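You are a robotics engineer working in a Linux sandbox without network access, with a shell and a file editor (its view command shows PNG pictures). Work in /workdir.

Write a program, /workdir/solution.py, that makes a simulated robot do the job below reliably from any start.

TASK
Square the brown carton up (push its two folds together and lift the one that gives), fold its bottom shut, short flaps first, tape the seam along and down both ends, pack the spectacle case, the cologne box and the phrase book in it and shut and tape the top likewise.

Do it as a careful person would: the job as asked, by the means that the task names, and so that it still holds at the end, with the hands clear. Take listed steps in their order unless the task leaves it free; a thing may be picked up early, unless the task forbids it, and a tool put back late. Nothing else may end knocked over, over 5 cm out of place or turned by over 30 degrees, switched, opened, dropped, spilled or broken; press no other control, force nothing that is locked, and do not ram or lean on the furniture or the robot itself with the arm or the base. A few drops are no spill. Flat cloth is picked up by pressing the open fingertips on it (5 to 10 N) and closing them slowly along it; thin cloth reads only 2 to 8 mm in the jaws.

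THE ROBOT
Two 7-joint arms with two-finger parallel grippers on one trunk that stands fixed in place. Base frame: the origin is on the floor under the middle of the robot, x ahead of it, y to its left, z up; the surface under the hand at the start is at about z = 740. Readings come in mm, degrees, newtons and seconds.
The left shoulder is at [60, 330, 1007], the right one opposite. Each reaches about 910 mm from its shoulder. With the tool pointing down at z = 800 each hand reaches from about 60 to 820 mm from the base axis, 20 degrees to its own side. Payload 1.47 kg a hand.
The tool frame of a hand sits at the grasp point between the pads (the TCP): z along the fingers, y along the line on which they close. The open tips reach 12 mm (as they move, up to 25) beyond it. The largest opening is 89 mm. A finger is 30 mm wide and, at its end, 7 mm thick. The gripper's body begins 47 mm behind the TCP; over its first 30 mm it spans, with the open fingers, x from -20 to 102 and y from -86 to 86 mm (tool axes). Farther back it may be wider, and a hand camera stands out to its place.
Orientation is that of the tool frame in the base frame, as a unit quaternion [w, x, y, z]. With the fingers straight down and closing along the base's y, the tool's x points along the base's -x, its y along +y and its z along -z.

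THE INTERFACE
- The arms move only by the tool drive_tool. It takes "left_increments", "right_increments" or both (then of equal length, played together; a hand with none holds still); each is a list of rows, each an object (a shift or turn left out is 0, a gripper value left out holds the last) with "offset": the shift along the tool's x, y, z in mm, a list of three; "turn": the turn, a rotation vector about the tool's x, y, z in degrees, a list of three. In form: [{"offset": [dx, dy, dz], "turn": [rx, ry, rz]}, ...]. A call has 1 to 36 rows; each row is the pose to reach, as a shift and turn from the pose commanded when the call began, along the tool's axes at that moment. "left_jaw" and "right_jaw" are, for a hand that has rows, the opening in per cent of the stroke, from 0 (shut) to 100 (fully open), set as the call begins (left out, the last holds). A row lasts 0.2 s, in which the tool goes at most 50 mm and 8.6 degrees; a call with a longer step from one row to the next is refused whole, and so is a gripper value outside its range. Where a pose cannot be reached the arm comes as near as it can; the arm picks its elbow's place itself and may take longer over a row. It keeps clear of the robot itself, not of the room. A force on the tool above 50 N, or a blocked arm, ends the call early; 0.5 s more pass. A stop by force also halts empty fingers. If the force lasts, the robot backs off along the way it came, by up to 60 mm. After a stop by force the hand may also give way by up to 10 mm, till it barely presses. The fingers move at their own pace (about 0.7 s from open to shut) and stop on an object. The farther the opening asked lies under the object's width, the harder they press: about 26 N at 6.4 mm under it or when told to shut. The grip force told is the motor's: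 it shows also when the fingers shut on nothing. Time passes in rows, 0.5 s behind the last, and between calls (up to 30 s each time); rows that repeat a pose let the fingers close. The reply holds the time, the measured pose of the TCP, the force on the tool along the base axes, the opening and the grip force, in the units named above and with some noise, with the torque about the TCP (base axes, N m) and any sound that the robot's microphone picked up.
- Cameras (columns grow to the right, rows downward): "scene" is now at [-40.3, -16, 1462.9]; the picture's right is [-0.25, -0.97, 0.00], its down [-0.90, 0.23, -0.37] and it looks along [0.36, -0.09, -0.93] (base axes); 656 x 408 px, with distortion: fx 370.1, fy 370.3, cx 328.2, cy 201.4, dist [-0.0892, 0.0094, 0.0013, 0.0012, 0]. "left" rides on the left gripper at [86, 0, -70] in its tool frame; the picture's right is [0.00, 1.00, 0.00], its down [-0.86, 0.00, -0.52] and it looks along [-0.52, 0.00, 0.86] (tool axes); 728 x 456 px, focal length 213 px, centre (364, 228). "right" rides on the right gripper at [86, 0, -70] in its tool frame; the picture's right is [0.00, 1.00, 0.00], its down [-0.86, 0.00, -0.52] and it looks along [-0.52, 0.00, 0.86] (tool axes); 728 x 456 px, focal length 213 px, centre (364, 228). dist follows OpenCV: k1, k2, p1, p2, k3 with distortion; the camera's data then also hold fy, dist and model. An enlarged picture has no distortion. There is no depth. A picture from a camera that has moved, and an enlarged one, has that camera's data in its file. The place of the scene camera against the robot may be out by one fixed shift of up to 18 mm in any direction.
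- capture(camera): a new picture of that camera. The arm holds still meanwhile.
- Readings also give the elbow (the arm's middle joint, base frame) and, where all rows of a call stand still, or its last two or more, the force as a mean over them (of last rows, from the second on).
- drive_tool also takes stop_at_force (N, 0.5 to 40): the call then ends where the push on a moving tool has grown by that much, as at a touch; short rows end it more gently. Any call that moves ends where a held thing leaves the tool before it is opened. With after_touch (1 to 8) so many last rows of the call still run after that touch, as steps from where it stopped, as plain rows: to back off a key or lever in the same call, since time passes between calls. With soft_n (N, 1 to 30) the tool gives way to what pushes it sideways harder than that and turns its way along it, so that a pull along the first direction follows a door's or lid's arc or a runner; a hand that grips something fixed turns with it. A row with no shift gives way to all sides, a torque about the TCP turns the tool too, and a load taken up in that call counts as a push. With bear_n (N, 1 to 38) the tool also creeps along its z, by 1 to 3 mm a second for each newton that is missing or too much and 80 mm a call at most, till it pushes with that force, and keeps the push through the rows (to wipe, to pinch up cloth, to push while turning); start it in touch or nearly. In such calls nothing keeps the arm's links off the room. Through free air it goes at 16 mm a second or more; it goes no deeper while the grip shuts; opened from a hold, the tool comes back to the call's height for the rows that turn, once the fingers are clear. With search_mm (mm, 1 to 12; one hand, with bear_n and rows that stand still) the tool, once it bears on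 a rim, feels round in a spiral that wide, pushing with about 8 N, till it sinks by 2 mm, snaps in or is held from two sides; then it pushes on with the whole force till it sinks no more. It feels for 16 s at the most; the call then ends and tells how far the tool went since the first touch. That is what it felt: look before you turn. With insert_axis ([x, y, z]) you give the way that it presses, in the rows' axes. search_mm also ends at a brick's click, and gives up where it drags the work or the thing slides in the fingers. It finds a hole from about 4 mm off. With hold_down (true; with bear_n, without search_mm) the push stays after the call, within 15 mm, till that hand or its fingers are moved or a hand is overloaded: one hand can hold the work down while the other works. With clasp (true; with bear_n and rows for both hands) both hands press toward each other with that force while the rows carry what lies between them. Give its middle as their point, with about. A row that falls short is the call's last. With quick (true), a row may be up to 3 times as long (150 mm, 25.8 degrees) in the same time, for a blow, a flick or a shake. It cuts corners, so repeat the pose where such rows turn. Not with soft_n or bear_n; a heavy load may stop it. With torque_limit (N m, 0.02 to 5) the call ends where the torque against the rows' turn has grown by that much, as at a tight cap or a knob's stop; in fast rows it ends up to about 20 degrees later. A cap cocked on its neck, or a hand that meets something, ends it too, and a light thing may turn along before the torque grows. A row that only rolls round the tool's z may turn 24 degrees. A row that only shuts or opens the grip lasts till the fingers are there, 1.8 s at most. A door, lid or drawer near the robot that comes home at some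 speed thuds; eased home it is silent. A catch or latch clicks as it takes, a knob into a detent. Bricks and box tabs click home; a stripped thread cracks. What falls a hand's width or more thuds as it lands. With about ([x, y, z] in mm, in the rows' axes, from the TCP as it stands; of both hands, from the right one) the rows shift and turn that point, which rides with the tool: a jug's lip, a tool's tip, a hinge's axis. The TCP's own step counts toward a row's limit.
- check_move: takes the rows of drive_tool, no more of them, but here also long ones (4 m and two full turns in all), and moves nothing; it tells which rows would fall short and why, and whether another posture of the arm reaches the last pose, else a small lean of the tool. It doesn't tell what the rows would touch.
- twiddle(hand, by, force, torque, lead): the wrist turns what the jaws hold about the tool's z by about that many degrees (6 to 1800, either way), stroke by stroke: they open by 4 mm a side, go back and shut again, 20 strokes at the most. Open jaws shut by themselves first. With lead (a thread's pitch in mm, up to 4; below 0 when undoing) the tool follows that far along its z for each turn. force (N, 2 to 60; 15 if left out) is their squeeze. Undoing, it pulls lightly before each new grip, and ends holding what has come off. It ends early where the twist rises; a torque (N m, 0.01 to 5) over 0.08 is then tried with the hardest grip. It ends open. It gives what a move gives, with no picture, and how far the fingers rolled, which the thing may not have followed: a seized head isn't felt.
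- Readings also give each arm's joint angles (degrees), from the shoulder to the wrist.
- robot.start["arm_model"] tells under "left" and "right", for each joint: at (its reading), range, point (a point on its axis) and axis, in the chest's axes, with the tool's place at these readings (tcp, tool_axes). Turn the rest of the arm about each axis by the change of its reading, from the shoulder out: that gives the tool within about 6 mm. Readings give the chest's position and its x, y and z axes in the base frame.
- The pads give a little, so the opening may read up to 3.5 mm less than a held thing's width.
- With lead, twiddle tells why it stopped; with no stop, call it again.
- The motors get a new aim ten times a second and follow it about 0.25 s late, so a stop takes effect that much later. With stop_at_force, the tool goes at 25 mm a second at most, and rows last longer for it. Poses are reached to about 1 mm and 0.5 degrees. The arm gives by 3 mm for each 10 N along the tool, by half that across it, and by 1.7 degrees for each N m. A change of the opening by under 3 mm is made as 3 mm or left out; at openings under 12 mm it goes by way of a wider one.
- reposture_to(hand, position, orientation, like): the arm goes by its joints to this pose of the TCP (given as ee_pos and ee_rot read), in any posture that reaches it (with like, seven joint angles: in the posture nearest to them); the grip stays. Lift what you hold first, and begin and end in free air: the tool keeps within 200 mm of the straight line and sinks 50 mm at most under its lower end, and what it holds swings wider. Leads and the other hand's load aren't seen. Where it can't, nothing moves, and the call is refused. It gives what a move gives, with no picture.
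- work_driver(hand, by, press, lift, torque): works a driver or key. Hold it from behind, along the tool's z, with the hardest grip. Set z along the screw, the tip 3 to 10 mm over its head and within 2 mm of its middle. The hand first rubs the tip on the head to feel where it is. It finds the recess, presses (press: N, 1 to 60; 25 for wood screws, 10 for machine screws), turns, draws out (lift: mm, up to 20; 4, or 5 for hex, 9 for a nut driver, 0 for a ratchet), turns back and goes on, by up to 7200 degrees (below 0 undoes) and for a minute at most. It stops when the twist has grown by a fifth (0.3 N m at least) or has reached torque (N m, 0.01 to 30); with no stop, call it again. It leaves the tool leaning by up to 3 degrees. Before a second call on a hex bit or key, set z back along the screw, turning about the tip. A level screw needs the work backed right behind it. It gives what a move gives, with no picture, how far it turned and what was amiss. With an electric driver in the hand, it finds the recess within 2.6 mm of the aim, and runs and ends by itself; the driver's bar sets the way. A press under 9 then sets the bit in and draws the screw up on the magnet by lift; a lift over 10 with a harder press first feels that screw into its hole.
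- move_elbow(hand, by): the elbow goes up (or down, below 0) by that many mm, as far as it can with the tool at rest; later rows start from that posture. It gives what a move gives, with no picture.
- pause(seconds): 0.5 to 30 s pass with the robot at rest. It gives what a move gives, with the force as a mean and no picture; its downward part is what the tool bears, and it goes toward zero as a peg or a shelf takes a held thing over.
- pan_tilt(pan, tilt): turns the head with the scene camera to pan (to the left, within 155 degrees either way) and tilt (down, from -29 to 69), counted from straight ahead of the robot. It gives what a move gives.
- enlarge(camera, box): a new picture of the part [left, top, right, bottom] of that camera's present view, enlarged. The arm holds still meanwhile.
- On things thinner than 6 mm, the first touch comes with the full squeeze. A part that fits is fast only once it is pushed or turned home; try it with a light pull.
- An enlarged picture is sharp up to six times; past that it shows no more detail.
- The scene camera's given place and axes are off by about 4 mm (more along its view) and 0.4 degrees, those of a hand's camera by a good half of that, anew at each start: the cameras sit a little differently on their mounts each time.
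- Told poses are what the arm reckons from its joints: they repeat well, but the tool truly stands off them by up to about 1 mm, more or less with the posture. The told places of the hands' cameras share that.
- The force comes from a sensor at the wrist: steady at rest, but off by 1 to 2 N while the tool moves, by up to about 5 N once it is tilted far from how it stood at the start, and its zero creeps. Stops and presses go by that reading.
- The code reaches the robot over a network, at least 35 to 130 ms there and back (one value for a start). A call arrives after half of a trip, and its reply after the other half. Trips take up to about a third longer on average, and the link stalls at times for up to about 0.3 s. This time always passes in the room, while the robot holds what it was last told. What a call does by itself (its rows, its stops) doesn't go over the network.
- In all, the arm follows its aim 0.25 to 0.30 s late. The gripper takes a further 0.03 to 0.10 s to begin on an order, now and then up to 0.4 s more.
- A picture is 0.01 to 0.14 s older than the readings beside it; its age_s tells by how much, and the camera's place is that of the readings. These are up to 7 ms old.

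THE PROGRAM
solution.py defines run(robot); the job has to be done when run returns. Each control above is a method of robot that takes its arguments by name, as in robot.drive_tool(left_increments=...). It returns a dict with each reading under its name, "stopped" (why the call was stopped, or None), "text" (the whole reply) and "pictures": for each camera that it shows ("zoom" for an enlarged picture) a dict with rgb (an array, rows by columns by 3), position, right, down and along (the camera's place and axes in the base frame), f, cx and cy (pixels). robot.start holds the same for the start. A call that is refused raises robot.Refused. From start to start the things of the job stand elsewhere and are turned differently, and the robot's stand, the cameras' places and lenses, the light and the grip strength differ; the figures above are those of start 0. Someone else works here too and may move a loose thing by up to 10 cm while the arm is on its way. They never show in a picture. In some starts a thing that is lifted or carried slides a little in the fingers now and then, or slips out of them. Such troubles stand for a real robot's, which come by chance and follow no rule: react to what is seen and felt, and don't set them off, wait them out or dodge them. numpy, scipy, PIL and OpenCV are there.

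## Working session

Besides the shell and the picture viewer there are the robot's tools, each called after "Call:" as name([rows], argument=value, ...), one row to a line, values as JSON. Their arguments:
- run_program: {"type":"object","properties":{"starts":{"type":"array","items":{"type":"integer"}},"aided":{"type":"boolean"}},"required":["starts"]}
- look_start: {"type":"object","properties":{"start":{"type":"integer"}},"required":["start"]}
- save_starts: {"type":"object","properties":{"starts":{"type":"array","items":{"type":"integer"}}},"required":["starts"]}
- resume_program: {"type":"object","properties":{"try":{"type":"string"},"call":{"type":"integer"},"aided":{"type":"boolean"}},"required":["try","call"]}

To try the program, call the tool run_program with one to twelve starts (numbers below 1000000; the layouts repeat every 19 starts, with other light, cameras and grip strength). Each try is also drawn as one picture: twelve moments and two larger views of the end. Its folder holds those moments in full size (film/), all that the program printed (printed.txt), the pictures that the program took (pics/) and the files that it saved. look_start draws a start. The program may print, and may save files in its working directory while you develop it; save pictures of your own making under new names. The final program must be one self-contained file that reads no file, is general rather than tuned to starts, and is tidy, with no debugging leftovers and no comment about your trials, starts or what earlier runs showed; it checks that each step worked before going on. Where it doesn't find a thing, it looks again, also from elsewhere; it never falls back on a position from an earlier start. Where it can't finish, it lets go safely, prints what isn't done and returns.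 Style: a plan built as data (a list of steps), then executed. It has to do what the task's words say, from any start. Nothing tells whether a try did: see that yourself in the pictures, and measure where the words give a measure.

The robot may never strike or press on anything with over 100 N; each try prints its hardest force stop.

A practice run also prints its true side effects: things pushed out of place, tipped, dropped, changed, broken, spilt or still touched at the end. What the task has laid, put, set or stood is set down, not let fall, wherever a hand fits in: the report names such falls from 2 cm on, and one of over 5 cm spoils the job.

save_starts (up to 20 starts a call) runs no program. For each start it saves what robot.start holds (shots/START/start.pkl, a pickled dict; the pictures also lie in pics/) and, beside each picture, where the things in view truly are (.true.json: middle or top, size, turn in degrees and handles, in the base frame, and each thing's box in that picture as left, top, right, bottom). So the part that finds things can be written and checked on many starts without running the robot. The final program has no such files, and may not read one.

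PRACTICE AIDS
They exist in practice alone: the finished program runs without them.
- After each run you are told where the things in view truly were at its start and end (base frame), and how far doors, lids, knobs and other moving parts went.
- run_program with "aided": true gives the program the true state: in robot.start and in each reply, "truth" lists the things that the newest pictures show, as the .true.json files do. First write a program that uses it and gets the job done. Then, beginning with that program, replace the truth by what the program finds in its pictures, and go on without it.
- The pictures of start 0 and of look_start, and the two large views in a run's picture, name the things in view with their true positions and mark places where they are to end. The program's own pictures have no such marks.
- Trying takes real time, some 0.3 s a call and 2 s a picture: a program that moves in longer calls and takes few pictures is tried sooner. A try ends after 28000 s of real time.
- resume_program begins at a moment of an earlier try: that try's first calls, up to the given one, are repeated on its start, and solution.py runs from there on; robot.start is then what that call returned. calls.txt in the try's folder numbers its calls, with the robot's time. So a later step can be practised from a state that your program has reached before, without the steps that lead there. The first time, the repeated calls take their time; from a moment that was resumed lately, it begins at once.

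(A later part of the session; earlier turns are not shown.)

Call:
run_program(starts=[154,155,156,157,158,159,160,161,162,163,164,172], aided=true)

```text
start 154: the program ran to its end; ended at 645 s after 383 calls; force stops 0; side effects: none; picture: runs/078_start154/film.png
truly, at the start (base frame, mm): brown carton middle [458.0, -248.0, 742.0], turned -92.0 degrees; spectacle case middle [412.0, 34.0, 757.0], turned -180.0 degrees; brown carton inside top [416.0, -247.0, 813.0], turned -92.0 degrees; cologne box middle [402.0, -60.0, 758.0], turned -86.0 degrees; phrase book middle [602.0, 9.0, 753.0], turned 153.0 degrees; brown carton back wall middle [452.0, -388.0, 751.0], turned to 178.0 degrees (shut 90.0, open 0.0); brown carton back bottom flap middle [368.0, -385.0, 751.0], turned to 0.0 degrees (shut 90.0, open 0.0); brown carton back top flap middle [536.0, -391.0, 751.0], turned to 0.0 degrees (shut 90.0, open 0.0); red tape gun middle [588.0, -620.0, 769.0], turned -5.0 degrees; brown carton front bottom flap middle [374.0, -245.0, 742.0], turned to 0.0 degrees (shut 90.0, open 0.0); brown carton front top flap middle [541.0, -252.0, 742.0], turned to 0.0 degrees (shut 90.0, open 0.0); brown carton left wall middle [459.0, -213.0, 748.0], turned to 2.0 degrees (shut 90.0, open 0.0); brown carton left bottom flap middle [379.0, -210.0, 748.0], turned to 0.0 degrees (shut 90.0, open 0.0); brown carton left top flap middle [539.0, -216.0, 748.0], turned to 0.0 degrees (shut 90.0, open 0.0); grey paperback book middle [780.0, 270.0, 1055.0], turned -84.0 degrees; front half of the grey paperback book middle [780.0, 270.0, 1064.0], turned to -0.0 degrees (shut 0.0, open 180.0)
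truly, at the end (base frame, mm): brown carton middle [298.0, -250.0, 859.0], turned -95.0 degrees; spectacle case middle [412.0, 34.0, 757.0], turned -180.0 degrees; brown carton inside top [370.0, -256.0, 901.0], turned -95.0 degrees; cologne box middle [402.0, -60.0, 758.0], turned -86.0 degrees; phrase book middle [602.0, 9.0, 753.0], turned 153.0 degrees; brown carton right bottom flap middle [365.0, -331.0, 897.0], turned to 99.4 degrees (shut 90.0, open 0.0); brown carton right wall middle [361.0, -365.0, 859.0], turned to 87.2 degrees (shut 90.0, open 0.0); brown carton front bottom flap middle [334.0, -253.0, 907.0], turned to 90.4 degrees (shut 90.0, open 0.0); brown carton back bottom flap middle [405.0, -265.0, 907.0], turned to 90.6 degrees (shut 90.0, open 0.0); brown carton right top flap middle [361.0, -365.0, 779.0], turned to -0.0 degrees (shut 90.0, open 0.0); brown carton back wall middle [441.0, -268.0, 859.0], turned to 92.8 degrees (shut 90.0, open 0.0); brown carton left bottom flap middle [374.0, -188.0, 901.0], turned to 93.6 degrees (shut 90.0, open 0.0)
truly, parts that move: brown carton back wall turns from 90 (shut) to 0 (open) degrees: 178 at the start, 52.9 to 178 on the way, 92.8 at the end; brown carton back bottom flap turns from 90 (shut) to 0 (open) degrees: 0 at the start, 0 to 90.6 on the way, 90.6 at the end; brown carton back top flap turns from 90 (shut) to 0 (open) degrees: 0 at the start, 0 to 1.2 on the way, 1.2 at the end; brown carton front bottom flap turns from 90 (shut) to 0 (open) degrees: 0 at the start, 0 to 90.5 on the way, 90.4 at the end; brown carton front top flap turns from 90 (shut) to 0 (open) degrees: 0 at the start, -0.5 to 2.8 on the way, 0.9 at the end; brown carton left wall turns from 90 (shut) to 0 (open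) degrees: 2 at the start, 2 to 127.1 on the way, 87.2 at the end; brown carton left bottom flap turns from 90 (shut) to 0 (open) degrees: 0 at the start, 0 to 160.4 on the way, 93.6 at the end; brown carton left top flap turns from 90 (shut) to 0 (open) degrees: 0 at the start, 0 to 0 on the way, 0 at the end

start 155: the program ran to its end; ended at 1021 s after 540 calls; force stops 0; side effects: none; picture: runs/078_start155/film.png
truly, at the start (base frame, mm): brown carton middle [379.0, -158.0, 742.0], turned -102.0 degrees; spectacle case middle [364.0, 185.0, 757.0], turned -34.0 degrees; brown carton inside top [337.0, -150.0, 813.0], turned -102.0 degrees; cologne box middle [506.0, 60.0, 758.0], turned -98.0 degrees; phrase book middle [618.0, 166.0, 753.0], turned 23.0 degrees; brown carton left top flap middle [464.0, -140.0, 748.0], turned to 0.0 degrees (shut 90.0, open 0.0); brown carton left wall middle [386.0, -124.0, 748.0], turned to 2.0 degrees (shut 90.0, open 0.0); brown carton front top flap middle [461.0, -175.0, 742.0], turned to 0.0 degrees (shut 90.0, open 0.0); brown carton back top flap middle [433.0, -312.0, 751.0], turned to 0.0 degrees (shut 90.0, open 0.0); brown carton back wall middle [351.0, -295.0, 751.0], turned to 178.0 degrees (shut 90.0, open 0.0); brown carton left bottom flap middle [307.0, -108.0, 748.0], turned to 0.0 degrees (shut 90.0, open 0.0); brown carton front bottom flap middle [296.0, -142.0, 742.0], turned to 0.0 degrees (shut 90.0, open 0.0); brown carton back bottom flap middle [269.0, -279.0, 751.0], turned to 0.0 degrees (shut 90.0, open 0.0); carton leaflet middle [765.0, -123.0, 873.0], turned -85.0 degrees; grey paperback book middle [780.0, 420.0, 1055.0], turned -84.0 degrees; front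 half of the grey paperback book middle [780.0, 420.0, 1064.0], turned to -0.0 degrees (shut 0.0, open 180.0)
truly, at the end (base frame, mm): brown carton middle [453.0, -204.0, 790.0], turned -88.0 degrees; brown carton right top flap middle [383.0, -281.0, 834.0], turned to 90.0 degrees (shut 90.0, open 0.0); red tape gun middle [445.0, -538.0, 769.0], turned 15.0 degrees; brown carton right wall middle [385.0, -317.0, 790.0], turned to 87.3 degrees (shut 90.0, open 0.0)
truly, parts that move: brown carton left top flap turns from 90 (shut) to 0 (open) degrees: 0 at the start, 0 to 102.7 on the way, 90 at the end; brown carton left wall turns from 90 (shut) to 0 (open) degrees: 2 at the start, 2 to 126.7 on the way, 87.3 at the end; brown carton front top flap turns from 90 (shut) to 0 (open) degrees: 0 at the start, -87.2 to 90.3 on the way, 90.3 at the end; brown carton back top flap turns from 90 (shut) to 0 (open) degrees: 0 at the start, -85 to 90.3 on the way, 90.3 at the end; brown carton back wall turns from 90 (shut) to 0 (open) degrees: 178 at the start, 53.3 to 178 on the way, 92.7 at the end; brown carton left bottom flap turns from 90 (shut) to 0 (open) degrees: 0 at the start, 0 to 163 on the way, 89.8 at the end; brown carton front bottom flap turns from 90 (shut) to 0 (open) degrees: 0 at the start, 0 to 90.5 on the way, 90.1 at the end; brown carton back bottom flap turns from 90 (shut) to 0 (open) degrees: 0 at the start, 0 to 90.5 on the way, 90.1 at the end

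start 156: the program ran to its end; ended at 1181 s after 615 calls; force stops 0; side effects: none; picture: runs/078_start156/film.png
truly, at the start (base frame, mm): brown carton middle [440.0, -253.0, 742.0], turned -77.0 degrees; spectacle case middle [382.0, 56.0, 757.0], turned 19.0 degrees; brown carton inside top [399.0, -262.0, 813.0], turned -77.0 degrees; cologne box middle [426.0, -73.0, 758.0], turned 81.0 degrees; phrase book middle [561.0, -3.0, 753.0], turned 91.0 degrees; grey paperback book middle [730.0, 270.0, 1055.0], turned -84.0 degrees; front half of the grey paperback book middle [730.0, 270.0, 1064.0], turned to -0.0 degrees (shut 0.0, open 180.0); cover of the grey paperback book middle [730.0, 270.0, 1069.0], turned to -0.0 degrees (shut 0.0, open 180.0); brown carton back bottom flap middle [391.0, -408.0, 751.0], turned to 0.0 degrees (shut 90.0, open 0.0); brown carton back wall middle [472.0, -389.0, 751.0], turned to 178.0 degrees (shut 90.0, open 0.0); brown carton left top flap middle [509.0, -200.0, 748.0], turned to 0.0 degrees (shut 90.0, open 0.0); brown carton front bottom flap middle [358.0, -272.0, 742.0], turned to 0.0 degrees (shut 90.0, open 0.0); brown carton back top flap middle [554.0, -369.0, 751.0], turned to 0.0 degrees (shut 90.0, open 0.0); brown carton left bottom flap middle [354.0, -237.0, 748.0], turned to 0.0 degrees (shut 90.0, open 0.0); brown carton front top flap middle [521.0, -233.0, 742.0], turned to 0.0 degrees (shut 90.0, open 0.0); brown carton left wall middle [431.0, -218.0, 748.0], turned to 2.0 degrees (shut 90.0, open 0.0)
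truly, at the end (base frame, mm): brown carton middle [466.0, -256.0, 790.0], turned -88.0 degrees; brown carton right top flap middle [396.0, -333.0, 834.0], turned to 90.0 degrees (shut 90.0, open 0.0); brown carton right wall middle [398.0, -369.0, 790.0], turned to 87.3 degrees (shut 90.0, open 0.0); brown carton back top flap middle [358.0, -267.0, 838.0], turned to 90.3 degrees (shut 90.0, open 0.0); brown carton back wall middle [323.0, -268.0, 790.0], turned to 92.7 degrees (shut 90.0, open 0.0); red tape gun middle [478.0, -590.0, 769.0], turned 35.0 degrees
truly, parts that move: front half of the grey paperback book turns from 0 (shut) to 180 (open) degrees: -0 at the start, -0 to -0 on the way, -0 at the end; cover of the grey paperback book turns from 0 (shut) to 180 (open) degrees: -0 at the start, -0 to -0 on the way, -0 at the end; brown carton back bottom flap turns from 90 (shut) to 0 (open) degrees: 0 at the start, 0 to 90.5 on the way, 90.1 at the end; brown carton back wall turns from 90 (shut) to 0 (open) degrees: 178 at the start, 52.4 to 178 on the way, 92.7 at the end; brown carton left top flap turns from 90 (shut) to 0 (open) degrees: 0 at the start, 0 to 102.7 on the way, 90 at the end; brown carton front bottom flap turns from 90 (shut) to 0 (open) degrees: 0 at the start, 0 to 90.5 on the way, 90.1 at the end; brown carton back top flap turns from 90 (shut) to 0 (open) degrees: 0 at the start, -85.4 to 90.3 on the way, 90.3 at the end; brown carton left bottom flap turns from 90 (shut) to 0 (open) degrees: 0 at the start, 0 to 162.2 on the way, 89.8 at the end

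start 157: the program ran to its end; ended at 986 s after 541 calls; force stops 0; side effects: none; picture: runs/078_start157/film.png
truly, at the start (base frame, mm): brown carton middle [478.0, -163.0, 742.0], turned -102.0 degrees; spectacle case middle [456.0, 157.0, 757.0], turned 7.0 degrees; brown carton inside top [436.0, -154.0, 813.0], turned -102.0 degrees; cologne box middle [421.0, 33.0, 758.0], turned 18.0 degrees; phrase book middle [576.0, 36.0, 753.0], turned -139.0 degrees; brown carton back wall middle [448.0, -300.0, 751.0], turned to 178.0 degrees (shut 90.0, open 0.0); brown carton back top flap middle [530.0, -318.0, 751.0], turned to 0.0 degrees (shut 90.0, open 0.0); brown carton back bottom flap middle [366.0, -282.0, 751.0], turned to 0.0 degrees (shut 90.0, open 0.0); brown carton left wall middle [485.0, -129.0, 748.0], turned to 2.0 degrees (shut 90.0, open 0.0); brown carton front top flap middle [560.0, -181.0, 742.0], turned to 0.0 degrees (shut 90.0, open 0.0); brown carton front bottom flap middle [396.0, -145.0, 742.0], turned to 0.0 degrees (shut 90.0, open 0.0); brown carton left top flap middle [563.0, -146.0, 748.0], turned to 0.0 degrees (shut 90.0, open 0.0); brown carton left bottom flap middle [407.0, -112.0, 748.0], turned to 0.0 degrees (shut 90.0, open 0.0); grey paperback book middle [730.0, 370.0, 1055.0], turned -84.0 degrees; front half of the grey paperback book middle [730.0, 370.0, 1064.0], turned to -0.0 degrees (shut 0.0, open 180.0); cover of the grey paperback book middle [730.0, 370.0, 1069.0], turned to -0.0 degrees (shut 0.0, open 180.0)
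truly, at the end (base frame, mm): brown carton middle [468.0, -210.0, 790.0], turned -88.0 degrees; red tape gun middle [399.0, -570.0, 769.0], turned 11.0 degrees; brown carton right top flap middle [397.0, -286.0, 834.0], turned to 90.0 degrees (shut 90.0, open 0.0); brown carton right wall middle [400.0, -322.0, 790.0], turned to 87.3 degrees (shut 90.0, open 0.0)
truly, parts that move: brown carton back wall turns from 90 (shut) to 0 (open) degrees: 178 at the start, 53.1 to 178 on the way, 92.7 at the end; brown carton back top flap turns from 90 (shut) to 0 (open) degrees: 0 at the start, -86.3 to 90.3 on the way, 90.3 at the end; brown carton back bottom flap turns from 90 (shut) to 0 (open) degrees: 0 at the start, 0 to 90.4 on the way, 90.1 at the end; brown carton left wall turns from 90 (shut) to 0 (open) degrees: 2 at the start, 2 to 126.9 on the way, 87.3 at the end; brown carton front top flap turns from 90 (shut) to 0 (open) degrees: 0 at the start, -86.8 to 90.3 on the way, 90.3 at the end; brown carton front bottom flap turns from 90 (shut) to 0 (open) degrees: 0 at the start, 0 to 90.5 on the way, 90.1 at the end; brown carton left top flap turns from 90 (shut) to 0 (open) degrees: 0 at the start, 0 to 102.7 on the way, 90 at the end; brown carton left bottom flap turns from 90 (shut) to 0 (open) degrees: 0 at the start, 0 to 163.8 on the way, 89.8 at the end

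start 158: the program ran to its end; ended at 583 s after 362 calls; force stops 0; side effects: none; picture: runs/078_start158/film.png
truly, at the start (base frame, mm): brown carton middle [523.0, -201.0, 742.0], turned -89.0 degrees; spectacle case middle [407.0, 57.0, 757.0], turned 166.0 degrees; brown carton inside top [481.0, -201.0, 813.0], turned -89.0 degrees; cologne box middle [552.0, 103.0, 758.0], turned 152.0 degrees; phrase book middle [676.0, -10.0, 753.0], turned 25.0 degrees; brown carton back bottom flap middle [441.0, -342.0, 751.0], turned to 0.0 degrees (shut 90.0, open 0.0); brown carton front bottom flap middle [440.0, -202.0, 742.0], turned to 0.0 degrees (shut 90.0, open 0.0); brown carton left bottom flap middle [443.0, -167.0, 748.0], turned to 0.0 degrees (shut 90.0, open 0.0); brown carton back wall middle [525.0, -341.0, 751.0], turned to 178.0 degrees (shut 90.0, open 0.0); brown carton left wall middle [523.0, -166.0, 748.0], turned to 2.0 degrees (shut 90.0, open 0.0); brown carton back top flap middle [609.0, -340.0, 751.0], turned to 0.0 degrees (shut 90.0, open 0.0); brown carton front top flap middle [607.0, -200.0, 742.0], turned to 0.0 degrees (shut 90.0, open 0.0); brown carton left top flap middle [603.0, -165.0, 748.0], turned to 0.0 degrees (shut 90.0, open 0.0); grey paperback book middle [830.0, 320.0, 1055.0], turned -84.0 degrees
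truly, at the end (base frame, mm): brown carton middle [323.0, -246.0, 859.0], turned -92.0 degrees; spectacle case middle [407.0, 57.0, 757.0], turned 166.0 degrees; brown carton inside top [395.0, -248.0, 901.0], turned -92.0 degrees; cologne box middle [552.0, 103.0, 758.0], turned 152.0 degrees; phrase book middle [676.0, -10.0, 753.0], turned 25.0 degrees; brown carton right bottom flap middle [395.0, -323.0, 899.0], turned to 96.4 degrees (shut 90.0, open 0.0); brown carton right wall middle [392.0, -358.0, 859.0], turned to 87.2 degrees (shut 90.0, open 0.0); brown carton front bottom flap middle [352.0, -247.0, 929.0], turned to 52.3 degrees (shut 90.0, open 0.0); brown carton back bottom flap middle [438.0, -256.0, 928.0], turned to 53.3 degrees (shut 90.0, open 0.0); brown carton right top flap middle [392.0, -358.0, 779.0], turned to 0.0 degrees (shut 90.0, open 0.0)
truly, parts that move: brown carton back bottom flap turns from 90 (shut) to 0 (open) degrees: 0 at the start, 0 to 90.5 on the way, 53.3 at the end; brown carton front bottom flap turns from 90 (shut) to 0 (open) degrees: 0 at the start, 0 to 89 on the way, 52.3 at the end; brown carton left bottom flap turns from 90 (shut) to 0 (open) degrees: 0 at the start, 0 to 162.7 on the way, 96.9 at the end; brown carton back wall turns from 90 (shut) to 0 (open) degrees: 178 at the start, 52.6 to 178 on the way, 92.8 at the end; brown carton left wall turns from 90 (shut) to 0 (open) degrees: 2 at the start, 2 to 127.4 on the way, 87.2 at the end; brown carton back top flap turns from 90 (shut) to 0 (open) degrees: 0 at the start, 0 to 2.8 on the way, 2 at the end; brown carton front top flap turns from 90 (shut) to 0 (open) degrees: 0 at the start, -0.9 to 0.5 on the way, -0.2 at the end; brown carton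 left top flap turns from 90 (shut) to 0 (open) degrees: 0 at the start, 0 to 0 on the way, 0 at the end

start 159: the program ran to its end; ended at 987 s after 541 calls; force stops 0; side effects: none; picture: runs/078_start159/film.png
truly, at the start (base frame, mm): brown carton middle [408.0, -192.0, 742.0], turned -62.0 degrees; spectacle case middle [301.0, 98.0, 757.0], turned -162.0 degrees; brown carton inside top [371.0, -212.0, 813.0], turned -62.0 degrees; cologne box middle [316.0, -11.0, 758.0], turned -103.0 degrees; phrase book middle [562.0, 38.0, 753.0], turned 49.0 degrees; brown carton back bottom flap middle [400.0, -355.0, 751.0], turned to 0.0 degrees (shut 90.0, open 0.0); brown carton front bottom flap middle [334.0, -231.0, 742.0], turned to 0.0 degrees (shut 90.0, open 0.0); brown carton left bottom flap middle [321.0, -198.0, 748.0], turned to 0.0 degrees (shut 90.0, open 0.0); brown carton back wall middle [474.0, -315.0, 751.0], turned to 178.0 degrees (shut 90.0, open 0.0); brown carton left wall middle [392.0, -161.0, 748.0], turned to 2.0 degrees (shut 90.0, open 0.0); brown carton back top flap middle [548.0, -276.0, 751.0], turned to 0.0 degrees (shut 90.0, open 0.0); brown carton left top flap middle [462.0, -123.0, 748.0], turned to 0.0 degrees (shut 90.0, open 0.0); brown carton front top flap middle [482.0, -152.0, 742.0], turned to 0.0 degrees (shut 90.0, open 0.0); cover of the grey paperback book middle [730.0, 320.0, 1069.0], turned to -0.0 degrees (shut 0.0, open 180.0); front half of the grey paperback book middle [730.0, 320.0, 1064.0], turned to -0.0 degrees (shut 0.0, open 180.0); grey paperback book middle [730.0, 320.0, 1055.0], turned -84.0 degrees
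truly, at the end (base frame, mm): brown carton middle [460.0, -216.0, 790.0], turned -88.0 degrees; brown carton right top flap middle [389.0, -293.0, 834.0], turned to 90.0 degrees (shut 90.0, open 0.0); brown carton right wall middle [392.0, -329.0, 790.0], turned to 87.3 degrees (shut 90.0, open 0.0); brown carton back top flap middle [352.0, -226.0, 838.0], turned to 90.3 degrees (shut 90.0, open 0.0)
truly, parts that move: brown carton back bottom flap turns from 90 (shut) to 0 (open) degrees: 0 at the start, -1.2 to 90.5 on the way, 90.1 at the end; brown carton front bottom flap turns from 90 (shut) to 0 (open) degrees: 0 at the start, -0.7 to 90.5 on the way, 90.1 at the end; brown carton left bottom flap turns from 90 (shut) to 0 (open) degrees: 0 at the start, 0 to 162.6 on the way, 89.8 at the end; brown carton back wall turns from 90 (shut) to 0 (open) degrees: 178 at the start, 53.2 to 178 on the way, 92.7 at the end; brown carton left wall turns from 90 (shut) to 0 (open) degrees: 2 at the start, 2 to 126.8 on the way, 87.3 at the end; brown carton back top flap turns from 90 (shut) to 0 (open) degrees: 0 at the start, -85.9 to 90.3 on the way, 90.3 at the end; brown carton left top flap turns from 90 (shut) to 0 (open) degrees: 0 at the start, 0 to 102.7 on the way, 90 at the end; brown carton front top flap turns from 90 (shut) to 0 (open) degrees: 0 at the start, -86.2 to 90.3 on the way, 90.3 at the end

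start 160: the program ran to its end; ended at 1039 s after 575 calls; force stops 0; side effects: none; picture: runs/078_start160/film.png
truly, at the start (base frame, mm): brown carton middle [383.0, -134.0, 742.0], turned -81.0 degrees; spectacle case middle [286.0, 146.0, 757.0], turned -161.0 degrees; brown carton inside top [341.0, -140.0, 813.0], turned -81.0 degrees; cologne box middle [453.0, 92.0, 758.0], turned -124.0 degrees; phrase book middle [572.0, 122.0, 753.0], turned -6.0 degrees; brown carton back top flap middle [487.0, -259.0, 751.0], turned to 0.0 degrees (shut 90.0, open 0.0); brown carton back wall middle [404.0, -272.0, 751.0], turned to 178.0 degrees (shut 90.0, open 0.0); brown carton front top flap middle [465.0, -121.0, 742.0], turned to 0.0 degrees (shut 90.0, open 0.0); carton leaflet middle [732.0, -258.0, 873.0], turned -98.0 degrees; brown carton left top flap middle [456.0, -87.0, 748.0], turned to 0.0 degrees (shut 90.0, open 0.0); brown carton left wall middle [377.0, -99.0, 748.0], turned to 2.0 degrees (shut 90.0, open 0.0); brown carton back bottom flap middle [321.0, -285.0, 751.0], turned to 0.0 degrees (shut 90.0, open 0.0); brown carton front bottom flap middle [300.0, -146.0, 742.0], turned to 0.0 degrees (shut 90.0, open 0.0); brown carton left bottom flap middle [298.0, -111.0, 748.0], turned to 0.0 degrees (shut 90.0, open 0.0); red tape gun middle [390.0, -501.0, 769.0], turned 18.0 degrees; cover of the grey paperback book middle [730.0, 370.0, 1069.0], turned to -0.0 degrees (shut 0.0, open 180.0)
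truly, at the end (base frame, mm): brown carton middle [458.0, -209.0, 790.0], turned -87.0 degrees; red tape gun middle [391.0, -498.0, 769.0], turned 18.0 degrees; brown carton right top flap middle [389.0, -287.0, 834.0], turned to 90.0 degrees (shut 90.0, open 0.0); brown carton right wall middle [393.0, -322.0, 790.0], turned to 87.4 degrees (shut 90.0, open 0.0); brown carton back top flap middle [351.0, -221.0, 838.0], turned to 90.3 degrees (shut 90.0, open 0.0)
truly, parts that move: brown carton back top flap turns from 90 (shut) to 0 (open) degrees: 0 at the start, -85.2 to 90.3 on the way, 90.3 at the end; brown carton back wall turns from 90 (shut) to 0 (open) degrees: 178 at the start, 53.2 to 178 on the way, 92.6 at the end; brown carton front top flap turns from 90 (shut) to 0 (open) degrees: 0 at the start, -87.7 to 90.3 on the way, 90.3 at the end; brown carton left top flap turns from 90 (shut) to 0 (open) degrees: 0 at the start, 0 to 102.7 on the way, 90 at the end; brown carton left wall turns from 90 (shut) to 0 (open) degrees: 2 at the start, 2 to 126.8 on the way, 87.4 at the end; brown carton back bottom flap turns from 90 (shut) to 0 (open) degrees: 0 at the start, -1.4 to 90.7 on the way, 90.1 at the end; brown carton front bottom flap turns from 90 (shut) to 0 (open) degrees: 0 at the start, -1.3 to 90.5 on the way, 90.1 at the end; brown carton left bottom flap turns from 90 (shut) to 0 (open) degrees: 0 at the start, 0 to 162.4 on the way, 89.8 at the end

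start 161: the program ran to its end; ended at 1092 s after 594 calls; force stops 0; side effects: none; picture: runs/078_start161/film.png
truly, at the start (base frame, mm): brown carton middle [408.0, -159.0, 742.0], turned -74.0 degrees; spectacle case middle [601.0, 173.0, 757.0], turned -174.0 degrees; brown carton inside top [367.0, -171.0, 813.0], turned -74.0 degrees; cologne box middle [392.0, 52.0, 758.0], turned -174.0 degrees; phrase book middle [548.0, 58.0, 753.0], turned -12.0 degrees; brown carton back wall middle [447.0, -293.0, 751.0], turned to 178.0 degrees (shut 90.0, open 0.0); brown carton back bottom flap middle [367.0, -317.0, 751.0], turned to 0.0 degrees (shut 90.0, open 0.0); brown carton back top flap middle [528.0, -269.0, 751.0], turned to 0.0 degrees (shut 90.0, open 0.0); brown carton left top flap middle [475.0, -102.0, 748.0], turned to 0.0 degrees (shut 90.0, open 0.0); brown carton left wall middle [398.0, -125.0, 748.0], turned to 2.0 degrees (shut 90.0, open 0.0); brown carton front top flap middle [488.0, -135.0, 742.0], turned to 0.0 degrees (shut 90.0, open 0.0); brown carton front bottom flap middle [327.0, -182.0, 742.0], turned to 0.0 degrees (shut 90.0, open 0.0); red tape gun middle [541.0, -501.0, 769.0], turned 9.0 degrees; brown carton left bottom flap middle [321.0, -148.0, 748.0], turned to 0.0 degrees (shut 90.0, open 0.0)
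truly, at the end (base frame, mm): brown carton middle [469.0, -220.0, 790.0], turned -88.0 degrees; brown carton right top flap middle [398.0, -297.0, 834.0], turned to 90.0 degrees (shut 90.0, open 0.0); brown carton right wall middle [400.0, -332.0, 790.0], turned to 87.3 degrees (shut 90.0, open 0.0); brown carton back top flap middle [361.0, -230.0, 838.0], turned to 90.3 degrees (shut 90.0, open 0.0)
truly, parts that move: brown carton back wall turns from 90 (shut) to 0 (open) degrees: 178 at the start, 53.2 to 178 on the way, 92.7 at the end; brown carton back bottom flap turns from 90 (shut) to 0 (open) degrees: 0 at the start, 0 to 90.5 on the way, 90.1 at the end; brown carton back top flap turns from 90 (shut) to 0 (open) degrees: 0 at the start, -85 to 90.3 on the way, 90.3 at the end; brown carton left top flap turns from 90 (shut) to 0 (open) degrees: 0 at the start, 0 to 102.6 on the way, 90 at the end; brown carton left wall turns from 90 (shut) to 0 (open) degrees: 2 at the start, 2 to 126.8 on the way, 87.3 at the end; brown carton front top flap turns from 90 (shut) to 0 (open) degrees: 0 at the start, -87.4 to 90.3 on the way, 90.3 at the end; brown carton front bottom flap turns from 90 (shut) to 0 (open) degrees: 0 at the start, 0 to 90.5 on the way, 90.1 at the end; brown carton left bottom flap turns from 90 (shut) to 0 (open) degrees: 0 at the start, 0 to 163.2 on the way, 89.8 at the end

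start 162: the program ran to its end; ended at 1058 s after 582 calls; force stops 0; side effects: none; picture: runs/078_start162/film.png
truly, at the start (base frame, mm): brown carton middle [456.0, -91.0, 742.0], turned -77.0 degrees; spectacle case middle [367.0, 142.0, 757.0], turned 104.0 degrees; brown carton inside top [415.0, -100.0, 813.0], turned -77.0 degrees; cologne box middle [497.0, 94.0, 758.0], turned 105.0 degrees; phrase book middle [633.0, 129.0, 753.0], turned 164.0 degrees; brown carton back bottom flap middle [405.0, -246.0, 751.0], turned to 0.0 degrees (shut 90.0, open 0.0); brown carton back wall middle [487.0, -228.0, 751.0], turned to 178.0 degrees (shut 90.0, open 0.0); brown carton back top flap middle [569.0, -210.0, 751.0], turned to 0.0 degrees (shut 90.0, open 0.0); brown carton front bottom flap middle [374.0, -110.0, 742.0], turned to 0.0 degrees (shut 90.0, open 0.0); brown carton left bottom flap middle [371.0, -74.0, 748.0], turned to 0.0 degrees (shut 90.0, open 0.0); brown carton left wall middle [449.0, -57.0, 748.0], turned to 2.0 degrees (shut 90.0, open 0.0); brown carton front top flap middle [538.0, -73.0, 742.0], turned to 0.0 degrees (shut 90.0, open 0.0); brown carton left top flap middle [527.0, -40.0, 748.0], turned to 0.0 degrees (shut 90.0, open 0.0); red tape gun middle [523.0, -539.0, 769.0], turned -14.0 degrees; carton leaflet middle [788.0, -73.0, 873.0], turned -91.0 degrees
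truly, at the end (base frame, mm): brown carton middle [468.0, -205.0, 790.0], turned -87.0 degrees; brown carton right top flap middle [399.0, -284.0, 834.0], turned to 90.0 degrees (shut 90.0, open 0.0); brown carton right wall middle [403.0, -319.0, 790.0], turned to 87.3 degrees (shut 90.0, open 0.0)
truly, parts that move: brown carton back bottom flap turns from 90 (shut) to 0 (open) degrees: 0 at the start, 0 to 90.5 on the way, 90.1 at the end; brown carton back wall turns from 90 (shut) to 0 (open) degrees: 178 at the start, 53.3 to 178 on the way, 92.7 at the end; brown carton back top flap turns from 90 (shut) to 0 (open) degrees: 0 at the start, -86.5 to 90.3 on the way, 90.3 at the end; brown carton front bottom flap turns from 90 (shut) to 0 (open) degrees: 0 at the start, 0 to 90.5 on the way, 90.1 at the end; brown carton left bottom flap turns from 90 (shut) to 0 (open) degrees: 0 at the start, 0 to 162.8 on the way, 89.8 at the end; brown carton left wall turns from 90 (shut) to 0 (open) degrees: 2 at the start, 2 to 126.7 on the way, 87.3 at the end; brown carton front top flap turns from 90 (shut) to 0 (open) degrees: 0 at the start, -86.7 to 90.3 on the way, 90.3 at the end; brown carton left top flap turns from 90 (shut) to 0 (open) degrees: 0 at the start, 0 to 102.7 on the way, 90 at the end

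start 163: the program ran to its end; ended at 1057 s after 562 calls; force stops 0; side effects: none; picture: runs/078_start163/film.png
truly, at the start (base frame, mm): brown carton middle [576.0, -185.0, 742.0], turned -104.0 degrees; spectacle case middle [409.0, 49.0, 757.0], turned 21.0 degrees; brown carton inside top [535.0, -175.0, 813.0], turned -104.0 degrees; cologne box middle [612.0, 78.0, 758.0], turned 24.0 degrees; phrase book middle [738.0, 97.0, 753.0], turned -7.0 degrees; brown carton back bottom flap middle [462.0, -301.0, 751.0], turned to 0.0 degrees (shut 90.0, open 0.0); brown carton front bottom flap middle [495.0, -165.0, 742.0], turned to 0.0 degrees (shut 90.0, open 0.0); brown carton back wall middle [543.0, -321.0, 751.0], turned to 178.0 degrees (shut 90.0, open 0.0); brown carton left bottom flap middle [507.0, -132.0, 748.0], turned to 0.0 degrees (shut 90.0, open 0.0); brown carton left wall middle [584.0, -151.0, 748.0], turned to 2.0 degrees (shut 90.0, open 0.0); brown carton back top flap middle [625.0, -341.0, 751.0], turned to 0.0 degrees (shut 90.0, open 0.0); front half of the grey paperback book middle [830.0, 320.0, 1064.0], turned to -0.0 degrees (shut 0.0, open 180.0); cover of the grey paperback book middle [830.0, 320.0, 1069.0], turned to -0.0 degrees (shut 0.0, open 180.0); grey paperback book middle [830.0, 320.0, 1055.0], turned -84.0 degrees; brown carton front top flap middle [658.0, -205.0, 742.0], turned to 0.0 degrees (shut 90.0, open 0.0); brown carton left top flap middle [662.0, -170.0, 748.0], turned to 0.0 degrees (shut 90.0, open 0.0)
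truly, at the end (base frame, mm): brown carton middle [480.0, -209.0, 790.0], turned -88.0 degrees; brown carton right top flap middle [409.0, -286.0, 834.0], turned to 90.0 degrees (shut 90.0, open 0.0); brown carton right wall middle [412.0, -322.0, 790.0], turned to 87.3 degrees (shut 90.0, open 0.0)
truly, parts that move: brown carton back bottom flap turns from 90 (shut) to 0 (open) degrees: 0 at the start, 0 to 90.6 on the way, 90.1 at the end; brown carton front bottom flap turns from 90 (shut) to 0 (open) degrees: 0 at the start, 0 to 90.4 on the way, 90.1 at the end; brown carton back wall turns from 90 (shut) to 0 (open) degrees: 178 at the start, 53.1 to 178 on the way, 92.7 at the end; brown carton left bottom flap turns from 90 (shut) to 0 (open) degrees: 0 at the start, 0 to 160.3 on the way, 89.8 at the end; brown carton left wall turns from 90 (shut) to 0 (open) degrees: 2 at the start, 2 to 126.9 on the way, 87.3 at the end; brown carton back top flap turns from 90 (shut) to 0 (open) degrees: 0 at the start, -86.9 to 90.3 on the way, 90.3 at the end; front half of the grey paperback book turns from 0 (shut) to 180 (open) degrees: -0 at the start, -0 to -0 on the way, -0 at the end; cover of the grey paperback book turns from 0 (shut) to 180 (open) degrees: -0 at the start, -0 to -0 on the way, -0 at the end

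start 164: the program ran to its end; ended at 1112 s after 581 calls; force stops 0; side effects: none; picture: runs/078_start164/film.png
truly, at the start (base frame, mm): brown carton middle [496.0, -109.0, 742.0], turned -110.0 degrees; spectacle case middle [352.0, 152.0, 757.0], turned 177.0 degrees; brown carton inside top [456.0, -95.0, 813.0], turned -110.0 degrees; cologne box middle [543.0, 79.0, 758.0], turned -119.0 degrees; phrase book middle [685.0, 155.0, 753.0], turned 83.0 degrees; brown carton back wall middle [447.0, -241.0, 751.0], turned to 178.0 degrees (shut 90.0, open 0.0); brown carton back bottom flap middle [369.0, -212.0, 751.0], turned to 0.0 degrees (shut 90.0, open 0.0); brown carton front bottom flap middle [417.0, -80.0, 742.0], turned to 0.0 degrees (shut 90.0, open 0.0); brown carton left bottom flap middle [433.0, -49.0, 748.0], turned to 0.0 degrees (shut 90.0, open 0.0); brown carton left wall middle [508.0, -76.0, 748.0], turned to 2.0 degrees (shut 90.0, open 0.0); brown carton back top flap middle [526.0, -270.0, 751.0], turned to 0.0 degrees (shut 90.0, open 0.0); brown carton front top flap middle [574.0, -138.0, 742.0], turned to 0.0 degrees (shut 90.0, open 0.0); brown carton left top flap middle [583.0, -104.0, 748.0], turned to 0.0 degrees (shut 90.0, open 0.0); red tape gun middle [534.0, -479.0, 769.0], turned 34.0 degrees; carton leaflet middle [826.0, -128.0, 873.0], turned -89.0 degrees; grey paperback book middle [780.0, 420.0, 1055.0], turned -84.0 degrees
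truly, at the end (base frame, mm): brown carton middle [465.0, -210.0, 790.0], turned -88.0 degrees; brown carton right top flap middle [394.0, -287.0, 834.0], turned to 90.0 degrees (shut 90.0, open 0.0); brown carton right wall middle [396.0, -322.0, 790.0], turned to 87.3 degrees (shut 90.0, open 0.0)
truly, parts that move: brown carton back wall turns from 90 (shut) to 0 (open) degrees: 178 at the start, 53.3 to 178 on the way, 92.7 at the end; brown carton back bottom flap turns from 90 (shut) to 0 (open) degrees: 0 at the start, 0 to 90.5 on the way, 90.1 at the end; brown carton front bottom flap turns from 90 (shut) to 0 (open) degrees: 0 at the start, 0 to 90.5 on the way, 90.1 at the end; brown carton left bottom flap turns from 90 (shut) to 0 (open) degrees: 0 at the start, 0 to 162.6 on the way, 89.8 at the end; brown carton left wall turns from 90 (shut) to 0 (open) degrees: 2 at the start, 2 to 126.7 on the way, 87.3 at the end; brown carton back top flap turns from 90 (shut) to 0 (open) degrees: 0 at the start, -86.2 to 90.3 on the way, 90.3 at the end; brown carton front top flap turns from 90 (shut) to 0 (open) degrees: 0 at the start, -86.6 to 90.3 on the way, 90.3 at the end; brown carton left top flap turns from 90 (shut) to 0 (open) degrees: 0 at the start, 0 to 102.6 on the way, 90 at the end

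start 172: the program ran to its end; ended at 1110 s after 601 calls; force stops 0; side effects: none; picture: runs/078_start172/film.png
truly, at the start (base frame, mm): brown carton middle [390.0, -40.0, 742.0], turned -90.0 degrees; spectacle case middle [370.0, 235.0, 757.0], turned -2.0 degrees; brown carton inside top [348.0, -40.0, 813.0], turned -90.0 degrees; cologne box middle [584.0, 142.0, 758.0], turned -100.0 degrees; phrase book middle [579.0, 252.0, 753.0], turned -113.0 degrees; brown carton back top flap middle [474.0, -180.0, 751.0], turned to 0.0 degrees (shut 90.0, open 0.0); brown carton back wall middle [390.0, -180.0, 751.0], turned to 178.0 degrees (shut 90.0, open 0.0); brown carton front top flap middle [474.0, -40.0, 742.0], turned to 0.0 degrees (shut 90.0, open 0.0); brown carton left top flap middle [470.0, -5.0, 748.0], turned to 0.0 degrees (shut 90.0, open 0.0); brown carton left wall middle [390.0, -5.0, 748.0], turned to 2.0 degrees (shut 90.0, open 0.0); grey paperback book middle [730.0, 470.0, 1055.0], turned -84.0 degrees; front half of the grey paperback book middle [730.0, 470.0, 1064.0], turned to -0.0 degrees (shut 0.0, open 180.0); cover of the grey paperback book middle [730.0, 470.0, 1069.0], turned to -0.0 degrees (shut 0.0, open 180.0); brown carton back bottom flap middle [306.0, -180.0, 751.0], turned to 0.0 degrees (shut 90.0, open 0.0); brown carton front bottom flap middle [306.0, -40.0, 742.0], turned to 0.0 degrees (shut 90.0, open 0.0); brown carton left bottom flap middle [310.0, -5.0, 748.0], turned to 0.0 degrees (shut 90.0, open 0.0)
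truly, at the end (base frame, mm): brown carton middle [464.0, -202.0, 790.0], turned -87.0 degrees; brown carton right top flap middle [395.0, -280.0, 834.0], turned to 90.0 degrees (shut 90.0, open 0.0); brown carton right wall middle [398.0, -315.0, 790.0], turned to 87.3 degrees (shut 90.0, open 0.0)
truly, parts that move: brown carton back top flap turns from 90 (shut) to 0 (open) degrees: 0 at the start, -86.1 to 90.3 on the way, 90.3 at the end; brown carton back wall turns from 90 (shut) to 0 (open) degrees: 178 at the start, 53.2 to 178 on the way, 92.7 at the end; brown carton front top flap turns from 90 (shut) to 0 (open) degrees: 0 at the start, -86.8 to 90.3 on the way, 90.3 at the end; brown carton left top flap turns from 90 (shut) to 0 (open) degrees: 0 at the start, 0 to 102.7 on the way, 90 at the end; brown carton left wall turns from 90 (shut) to 0 (open) degrees: 2 at the start, 2 to 126.8 on the way, 87.3 at the end; front half of the grey paperback book turns from 0 (shut) to 180 (open) degrees: -0 at the start, -0 to -0 on the way, -0 at the end; cover of the grey paperback book turns from 0 (shut) to 180 (open) degrees: -0 at the start, -0 to -0 on the way, -0 at the end; brown carton back bottom flap turns from 90 (shut) to 0 (open) degrees: 0 at the start, -1.5 to 90.4 on the way, 90.1 at the end
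```

```bash
cd /workdir; dev/m 78 n=14 | cut -c1-130
```

```text
##### 078_start154 step 4 rrr|r|||r|rrrrrrr|r|rrr|s
 [4] 227 >> heard: thud
 [4] at put_back:1453 enter:1068 move:404 play:362 check_load:392 call 227
 [4] Could not tape the bottom: the tape gun slipped out of the fingers.
 [4] see tape gun [s] at [ 436.4 -572.1] 132.3 bend 3 misfit 0.32 moved 314
 [4] see overturned tape gun [s] at [ 753.9 -785.2] -19.5 bend 0 misfit 0.09 moved 105 err [ 384.4 -526.2] -14.5
 [4] see tape gun [s] at [ 418.2 -572.8] 136.8 bend 5 misfit 0.33 moved 330
 [4] see overturned tape gun [s] at [ 758.2 -775.8] -17.3 bend -0 misfit 0.09 moved 97 err [ 388.7 -516.8] -12.3
 [4] see tape gun [s] at [ 429.5 -575.7] 134.5 bend -0 misfit 0.32 moved 319
 [4] see overturned tape gun [s] at [ 753. -776.5] -17.0 bend -0 misfit 0.13 moved 96 err [ 383.5 -517.5] -12.0
 [4] see tape gun [s] at [ 604.8 -816.5] -23.0 bend 0 misfit 0.33 moved 183
 [4] see overturned tape gun [s] at [ 294.4 -722.7] 166.6 bend -0 misfit 0.09 moved 437 err [ -75.1 -463.7] 171.6
 [4] see tape gun [l] at [ 666.1 -885.3] -40.3 bend 0 misfit 0.14 moved 212
 [4] see overturned tape gun [l] at [ 738.7 -782.2] -23.8 bend 0 misfit 0.02 moved 100 err [ 368.7 -523.7] -18.8
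 [4] see tape gun [r] at [ 699.9 -872.2] -29.4 bend 0 misfit 0.40 moved 192
 ... 62 more
##### 078_start155 step 15 rr|r|||r|rrrrrrr|r|rr|s rr|r|||r|rrrrrrr|r|rr|s
 [0] see spectacle case [l] at [362.6 192.3] -39.8 bend 0 misfit 0.06 moved 15 err [-1.4 7.3] -5.8
 [11] inhand phrase book [-9.6 -2.5 10.4] -2.4 misfit 1.00 true centre [-20.5 -0.1 15.8]
##### 078_start156 step 15 rr|r|||r|rrrrrrr|r|rrr|s rrr|r|||r|rrrrrrr|r|rrr|s
 [4] inhand tape gun [ 0.4 -2.6 0.5] -6.9 misfit 0.04 true centre [ 31.8 -16.8 50.3]
 [4] inhand tape gun [ 1.9 -2.2 1.3] -8.1 misfit 0.03 true centre [ 31.5 -17. 51.2]
 [7] see open [lr] at [ 383.3 -260.6] 1.1 bend 1 misfit 0.07 moved 3 err [ 1.3 -1.6] 3.1
 [10] pack fault 10.62
 [11] at pack:1560 take:1435 move:404 play:362 check_load:392 call 415
 [11] Could not pack the phrase book: the phrase book slipped out of the fingers.
 [11] at pack:1560 take:1435 move:404 play:362 check_load:392 call 436
 [11] Could not pack the phrase book: the phrase book slipped out of the fingers.
##### 078_start157 step 15 rrr|r|||r|rrrrrrrr|r|rrr|s rr|r|||r|rrrrrrrr|r|rrr|s
 [0] see tape gun [s] at [ 543. -617.3] 9.7 bend -0 misfit 0.02 moved 398 err [ -3. -25.7] -0.3
 [0] see spectacle case [l] at [455.6 165.5] 2.6 bend 0 misfit 0.07 moved 18 err [-0.4 8.5] -4.4
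##### 078_start158 step 4
 [4] 160 >> heard: thud, thud
 [4] at lay_strip:1478 enter:1067 begin:497 withdraw:443 move:404 play:362 check_load:392 call 
 [4] Could not tape the bottom: the tape gun slipped out of the fingers.
 [4] see tape gun [s] at [ 585.8 -583.6] 106.9 bend -0 misfit 0.42 moved 98
 [4] see overturned tape gun [s] at [ 436.7 -720.7] 138.7 bend -0 misfit 0.50 moved 281
 [4] see tape gun [s] at [ 686.9 -578.8] 124.0 bend 0 misfit 1.00 moved 8
 [4] see overturned tape gun [s] at [ 768.1 -956.1] -57.3 bend 1 misfit 0.03 moved 380
 [4] see tape gun [s] at [ 727.2 -800.3] 40.4 bend 1 misfit 0.30 moved 219
 [4] see overturned tape gun [s] at [ 725.3 -1024.4] -72.1 bend 0 misfit 0.27 moved 441
 [4] see tape gun [s] at [ 588.9 -594.9] 107.2 bend -0 misfit 0.40 moved 95
 [4] see overturned tape gun [s] at [ 433.7 -719.2] 138.9 bend 2 misfit 1.00 moved 283
 [4] see tape gun [l] at [ 640.7 -690.4] 120.1 bend -0 misfit 1.00 moved 113
 [4] see overturned tape gun [l] at [ 730.2 -1120.3] -76.8 bend -0 misfit 1.00 moved 537 err [ 335.2 -868.8] -74.8
 [4] see tape gun [r] at [ 593.2 -924.5] -75.2 bend 4 misfit 0.62 moved 351
 ... 72 more
##### 078_start159 step 15 rr|r|||r|rrrrrrr|r|rr|s rr|r|||r|rrrrrrr|r|rr|s
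 [4] lift 1
##### 078_start160 step 15 rrr|r|||r|rrrrr|r|rr|s rr|r|||r|rrrrrrr|r|rrr|s
 [0] see tape gun [s] at [133.6 184.3] -174.0 bend 26 misfit 0.36 moved 521 err [-110.5 650.1] -12.0
 [0] see tape gun [s] at [133.7 183.7] -174.1 bend 27 misfit 0.36 moved 521 err [-110.4 649.3] -12.1
 [0] see tape gun [s] at [132.9 180.4] -173.2 bend 21 misfit 0.35 moved 519 err [-110.7 648.4] -11.2
 [0] see tape gun [s] at [424.3 111.1] 6.2 bend -2 misfit 0.28 moved 342 err [-111.8 646.8] -11.8
 [0] see tape gun [s] at [119.4 171. ] -172.7 bend 23 misfit 0.36 moved 801 err [-123.9 640.1] -10.7
 [0] see tape gun [s] at [122.1 174.2] -173.8 bend 11 misfit 0.36 moved 803 err [-121.8 640.5] -11.8
 [0] see tape gun [s] at [122.1 173.3] -174.0 bend 0 misfit 0.36 moved 802 err [-121.9 639.1] -12.0
 [0] see tape gun [s] at [413. 100.1] 6.1 bend -21 misfit 0.29 moved 622 err [-123. 635.9] -11.9
 [11] inhand phrase book [-8.8 -0.4 10.5] -1.7 misfit 1.00 true centre [-18. -0.1 15.8]
##### 078_start161 step 15 rrr|r|||r|rrrrrrr|r|rrr|s rr|r|||r|rrrrrrr|r|rr|s
 [1] at square_up:1230 feel_way:1140 feel_way:408 require:36 call 59
 [1] Could not square the carton up: something is in the way.
 [1] see cologne box [s] at [351.5 11.3] -80.7 bend 0 misfit 0.02 moved 57 err [-0.5 -0.7] 1.3
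 [1] close call 0.02 vs 0.27 see flat [lr] at [ 4
 [1] see tube [lr] at [ 386.1 -307.9] -7.4 bend -26 misfit 0.27 moved 70 err [-29.4 -67.4] -8.4
##### 078_start162 step 15 rrr|r|||r|rrrrrrr|r|rrr|s rr|r|||r|rrrrrrr|r|rr|s
 [13] 525 >> heard: thud
 [13] at put_back:1453 enter:1068 move:404 play:362 check_load:392 call 525
 [13] Could not tape the top: the tape gun slipped out of the fingers.
 [13] see tape gun [s] at [ 704.2 -686.2] -7.7 bend -0 misfit 0.02 moved 88
 [13] see overturned tape gun [s] at [ 720.8 -600. ] -1.5 bend -0 misfit 0.13 moved 72
##### 078_start163 step 15 rrr|r|||r|rrrrrrr|r|rr|s rrr|r|||r|rrrrrrr|r|rr|s
 [11] pack fault 27.71
 [11] inhand phrase book [-5.8 -1.8 3.3] -0.6 misfit 1.00 true centre [-18.3 -0.2 15.7]
##### 078_start164 step 15 rrr|r|||r|rrrrrrr|r|rr|s rr|r|||r|rrrrrrr|r|rr|s
 [13] 508 >> heard: thud
 [13] at put_back:1453 enter:1068 move:404 play:362 check_load:392 call 508
 [13] Could not tape the top: the tape gun slipped out of the fingers.
 [13] see tape gun [s] at [ 453.2 -552.8] 160.0 bend 5 misfit 0.30 moved 254
 [13] see overturned tape gun [s] at [ 775.8 -540.9] 23.6 bend 0 misfit 0.03 moved 137
##### 078_start172 step 15 rr|r|||r|rrrrrrr|r|rr|s rrr|r|||r|rrrrrrr|r|rr|s
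 [0] see spectacle case [l] at [370.2 228.3] -1.4 bend -0 misfit 1.00 moved 3 err [ 0.2 -6.7] 0.6
 [2] 83 r q [ 23 -66 -51 138 4 65 -123] like [ 53 -103 -48 135 -36 78 -86] fault 1.39
 [4] inhand tape gun [4.6 2.2 8.6] -5.6 misfit 0.03 true centre [ 37.5 -17.7 48.4]
 [7] 280 REFUSED reposture_to was refused: it found no way there; nothing moved
 [10] inhand cologne box [-2.8 1.9 7.5] -0.9 misfit 0.26 true centre [-12.8 -0.1 16.5]
 [11] pack fault 28.97
 [11] inhand phrase book [-4.3 2.5 5.6] 0.3 misfit 1.00 true centre [-20.9 -0.3 15.8]
 [13] at take:1435 move:404 play:362 check_load:392 call 479
 [13] Could not tape the top: the tape gun slipped out of the fingers.
 [13] see overturned tape gun [s] at [ 594.6 -415.3] 18.2 bend -0 misfit 0.16 moved 71
 [13] tape left [ 1 6 6 0 0 -5 -5 0 0]
```

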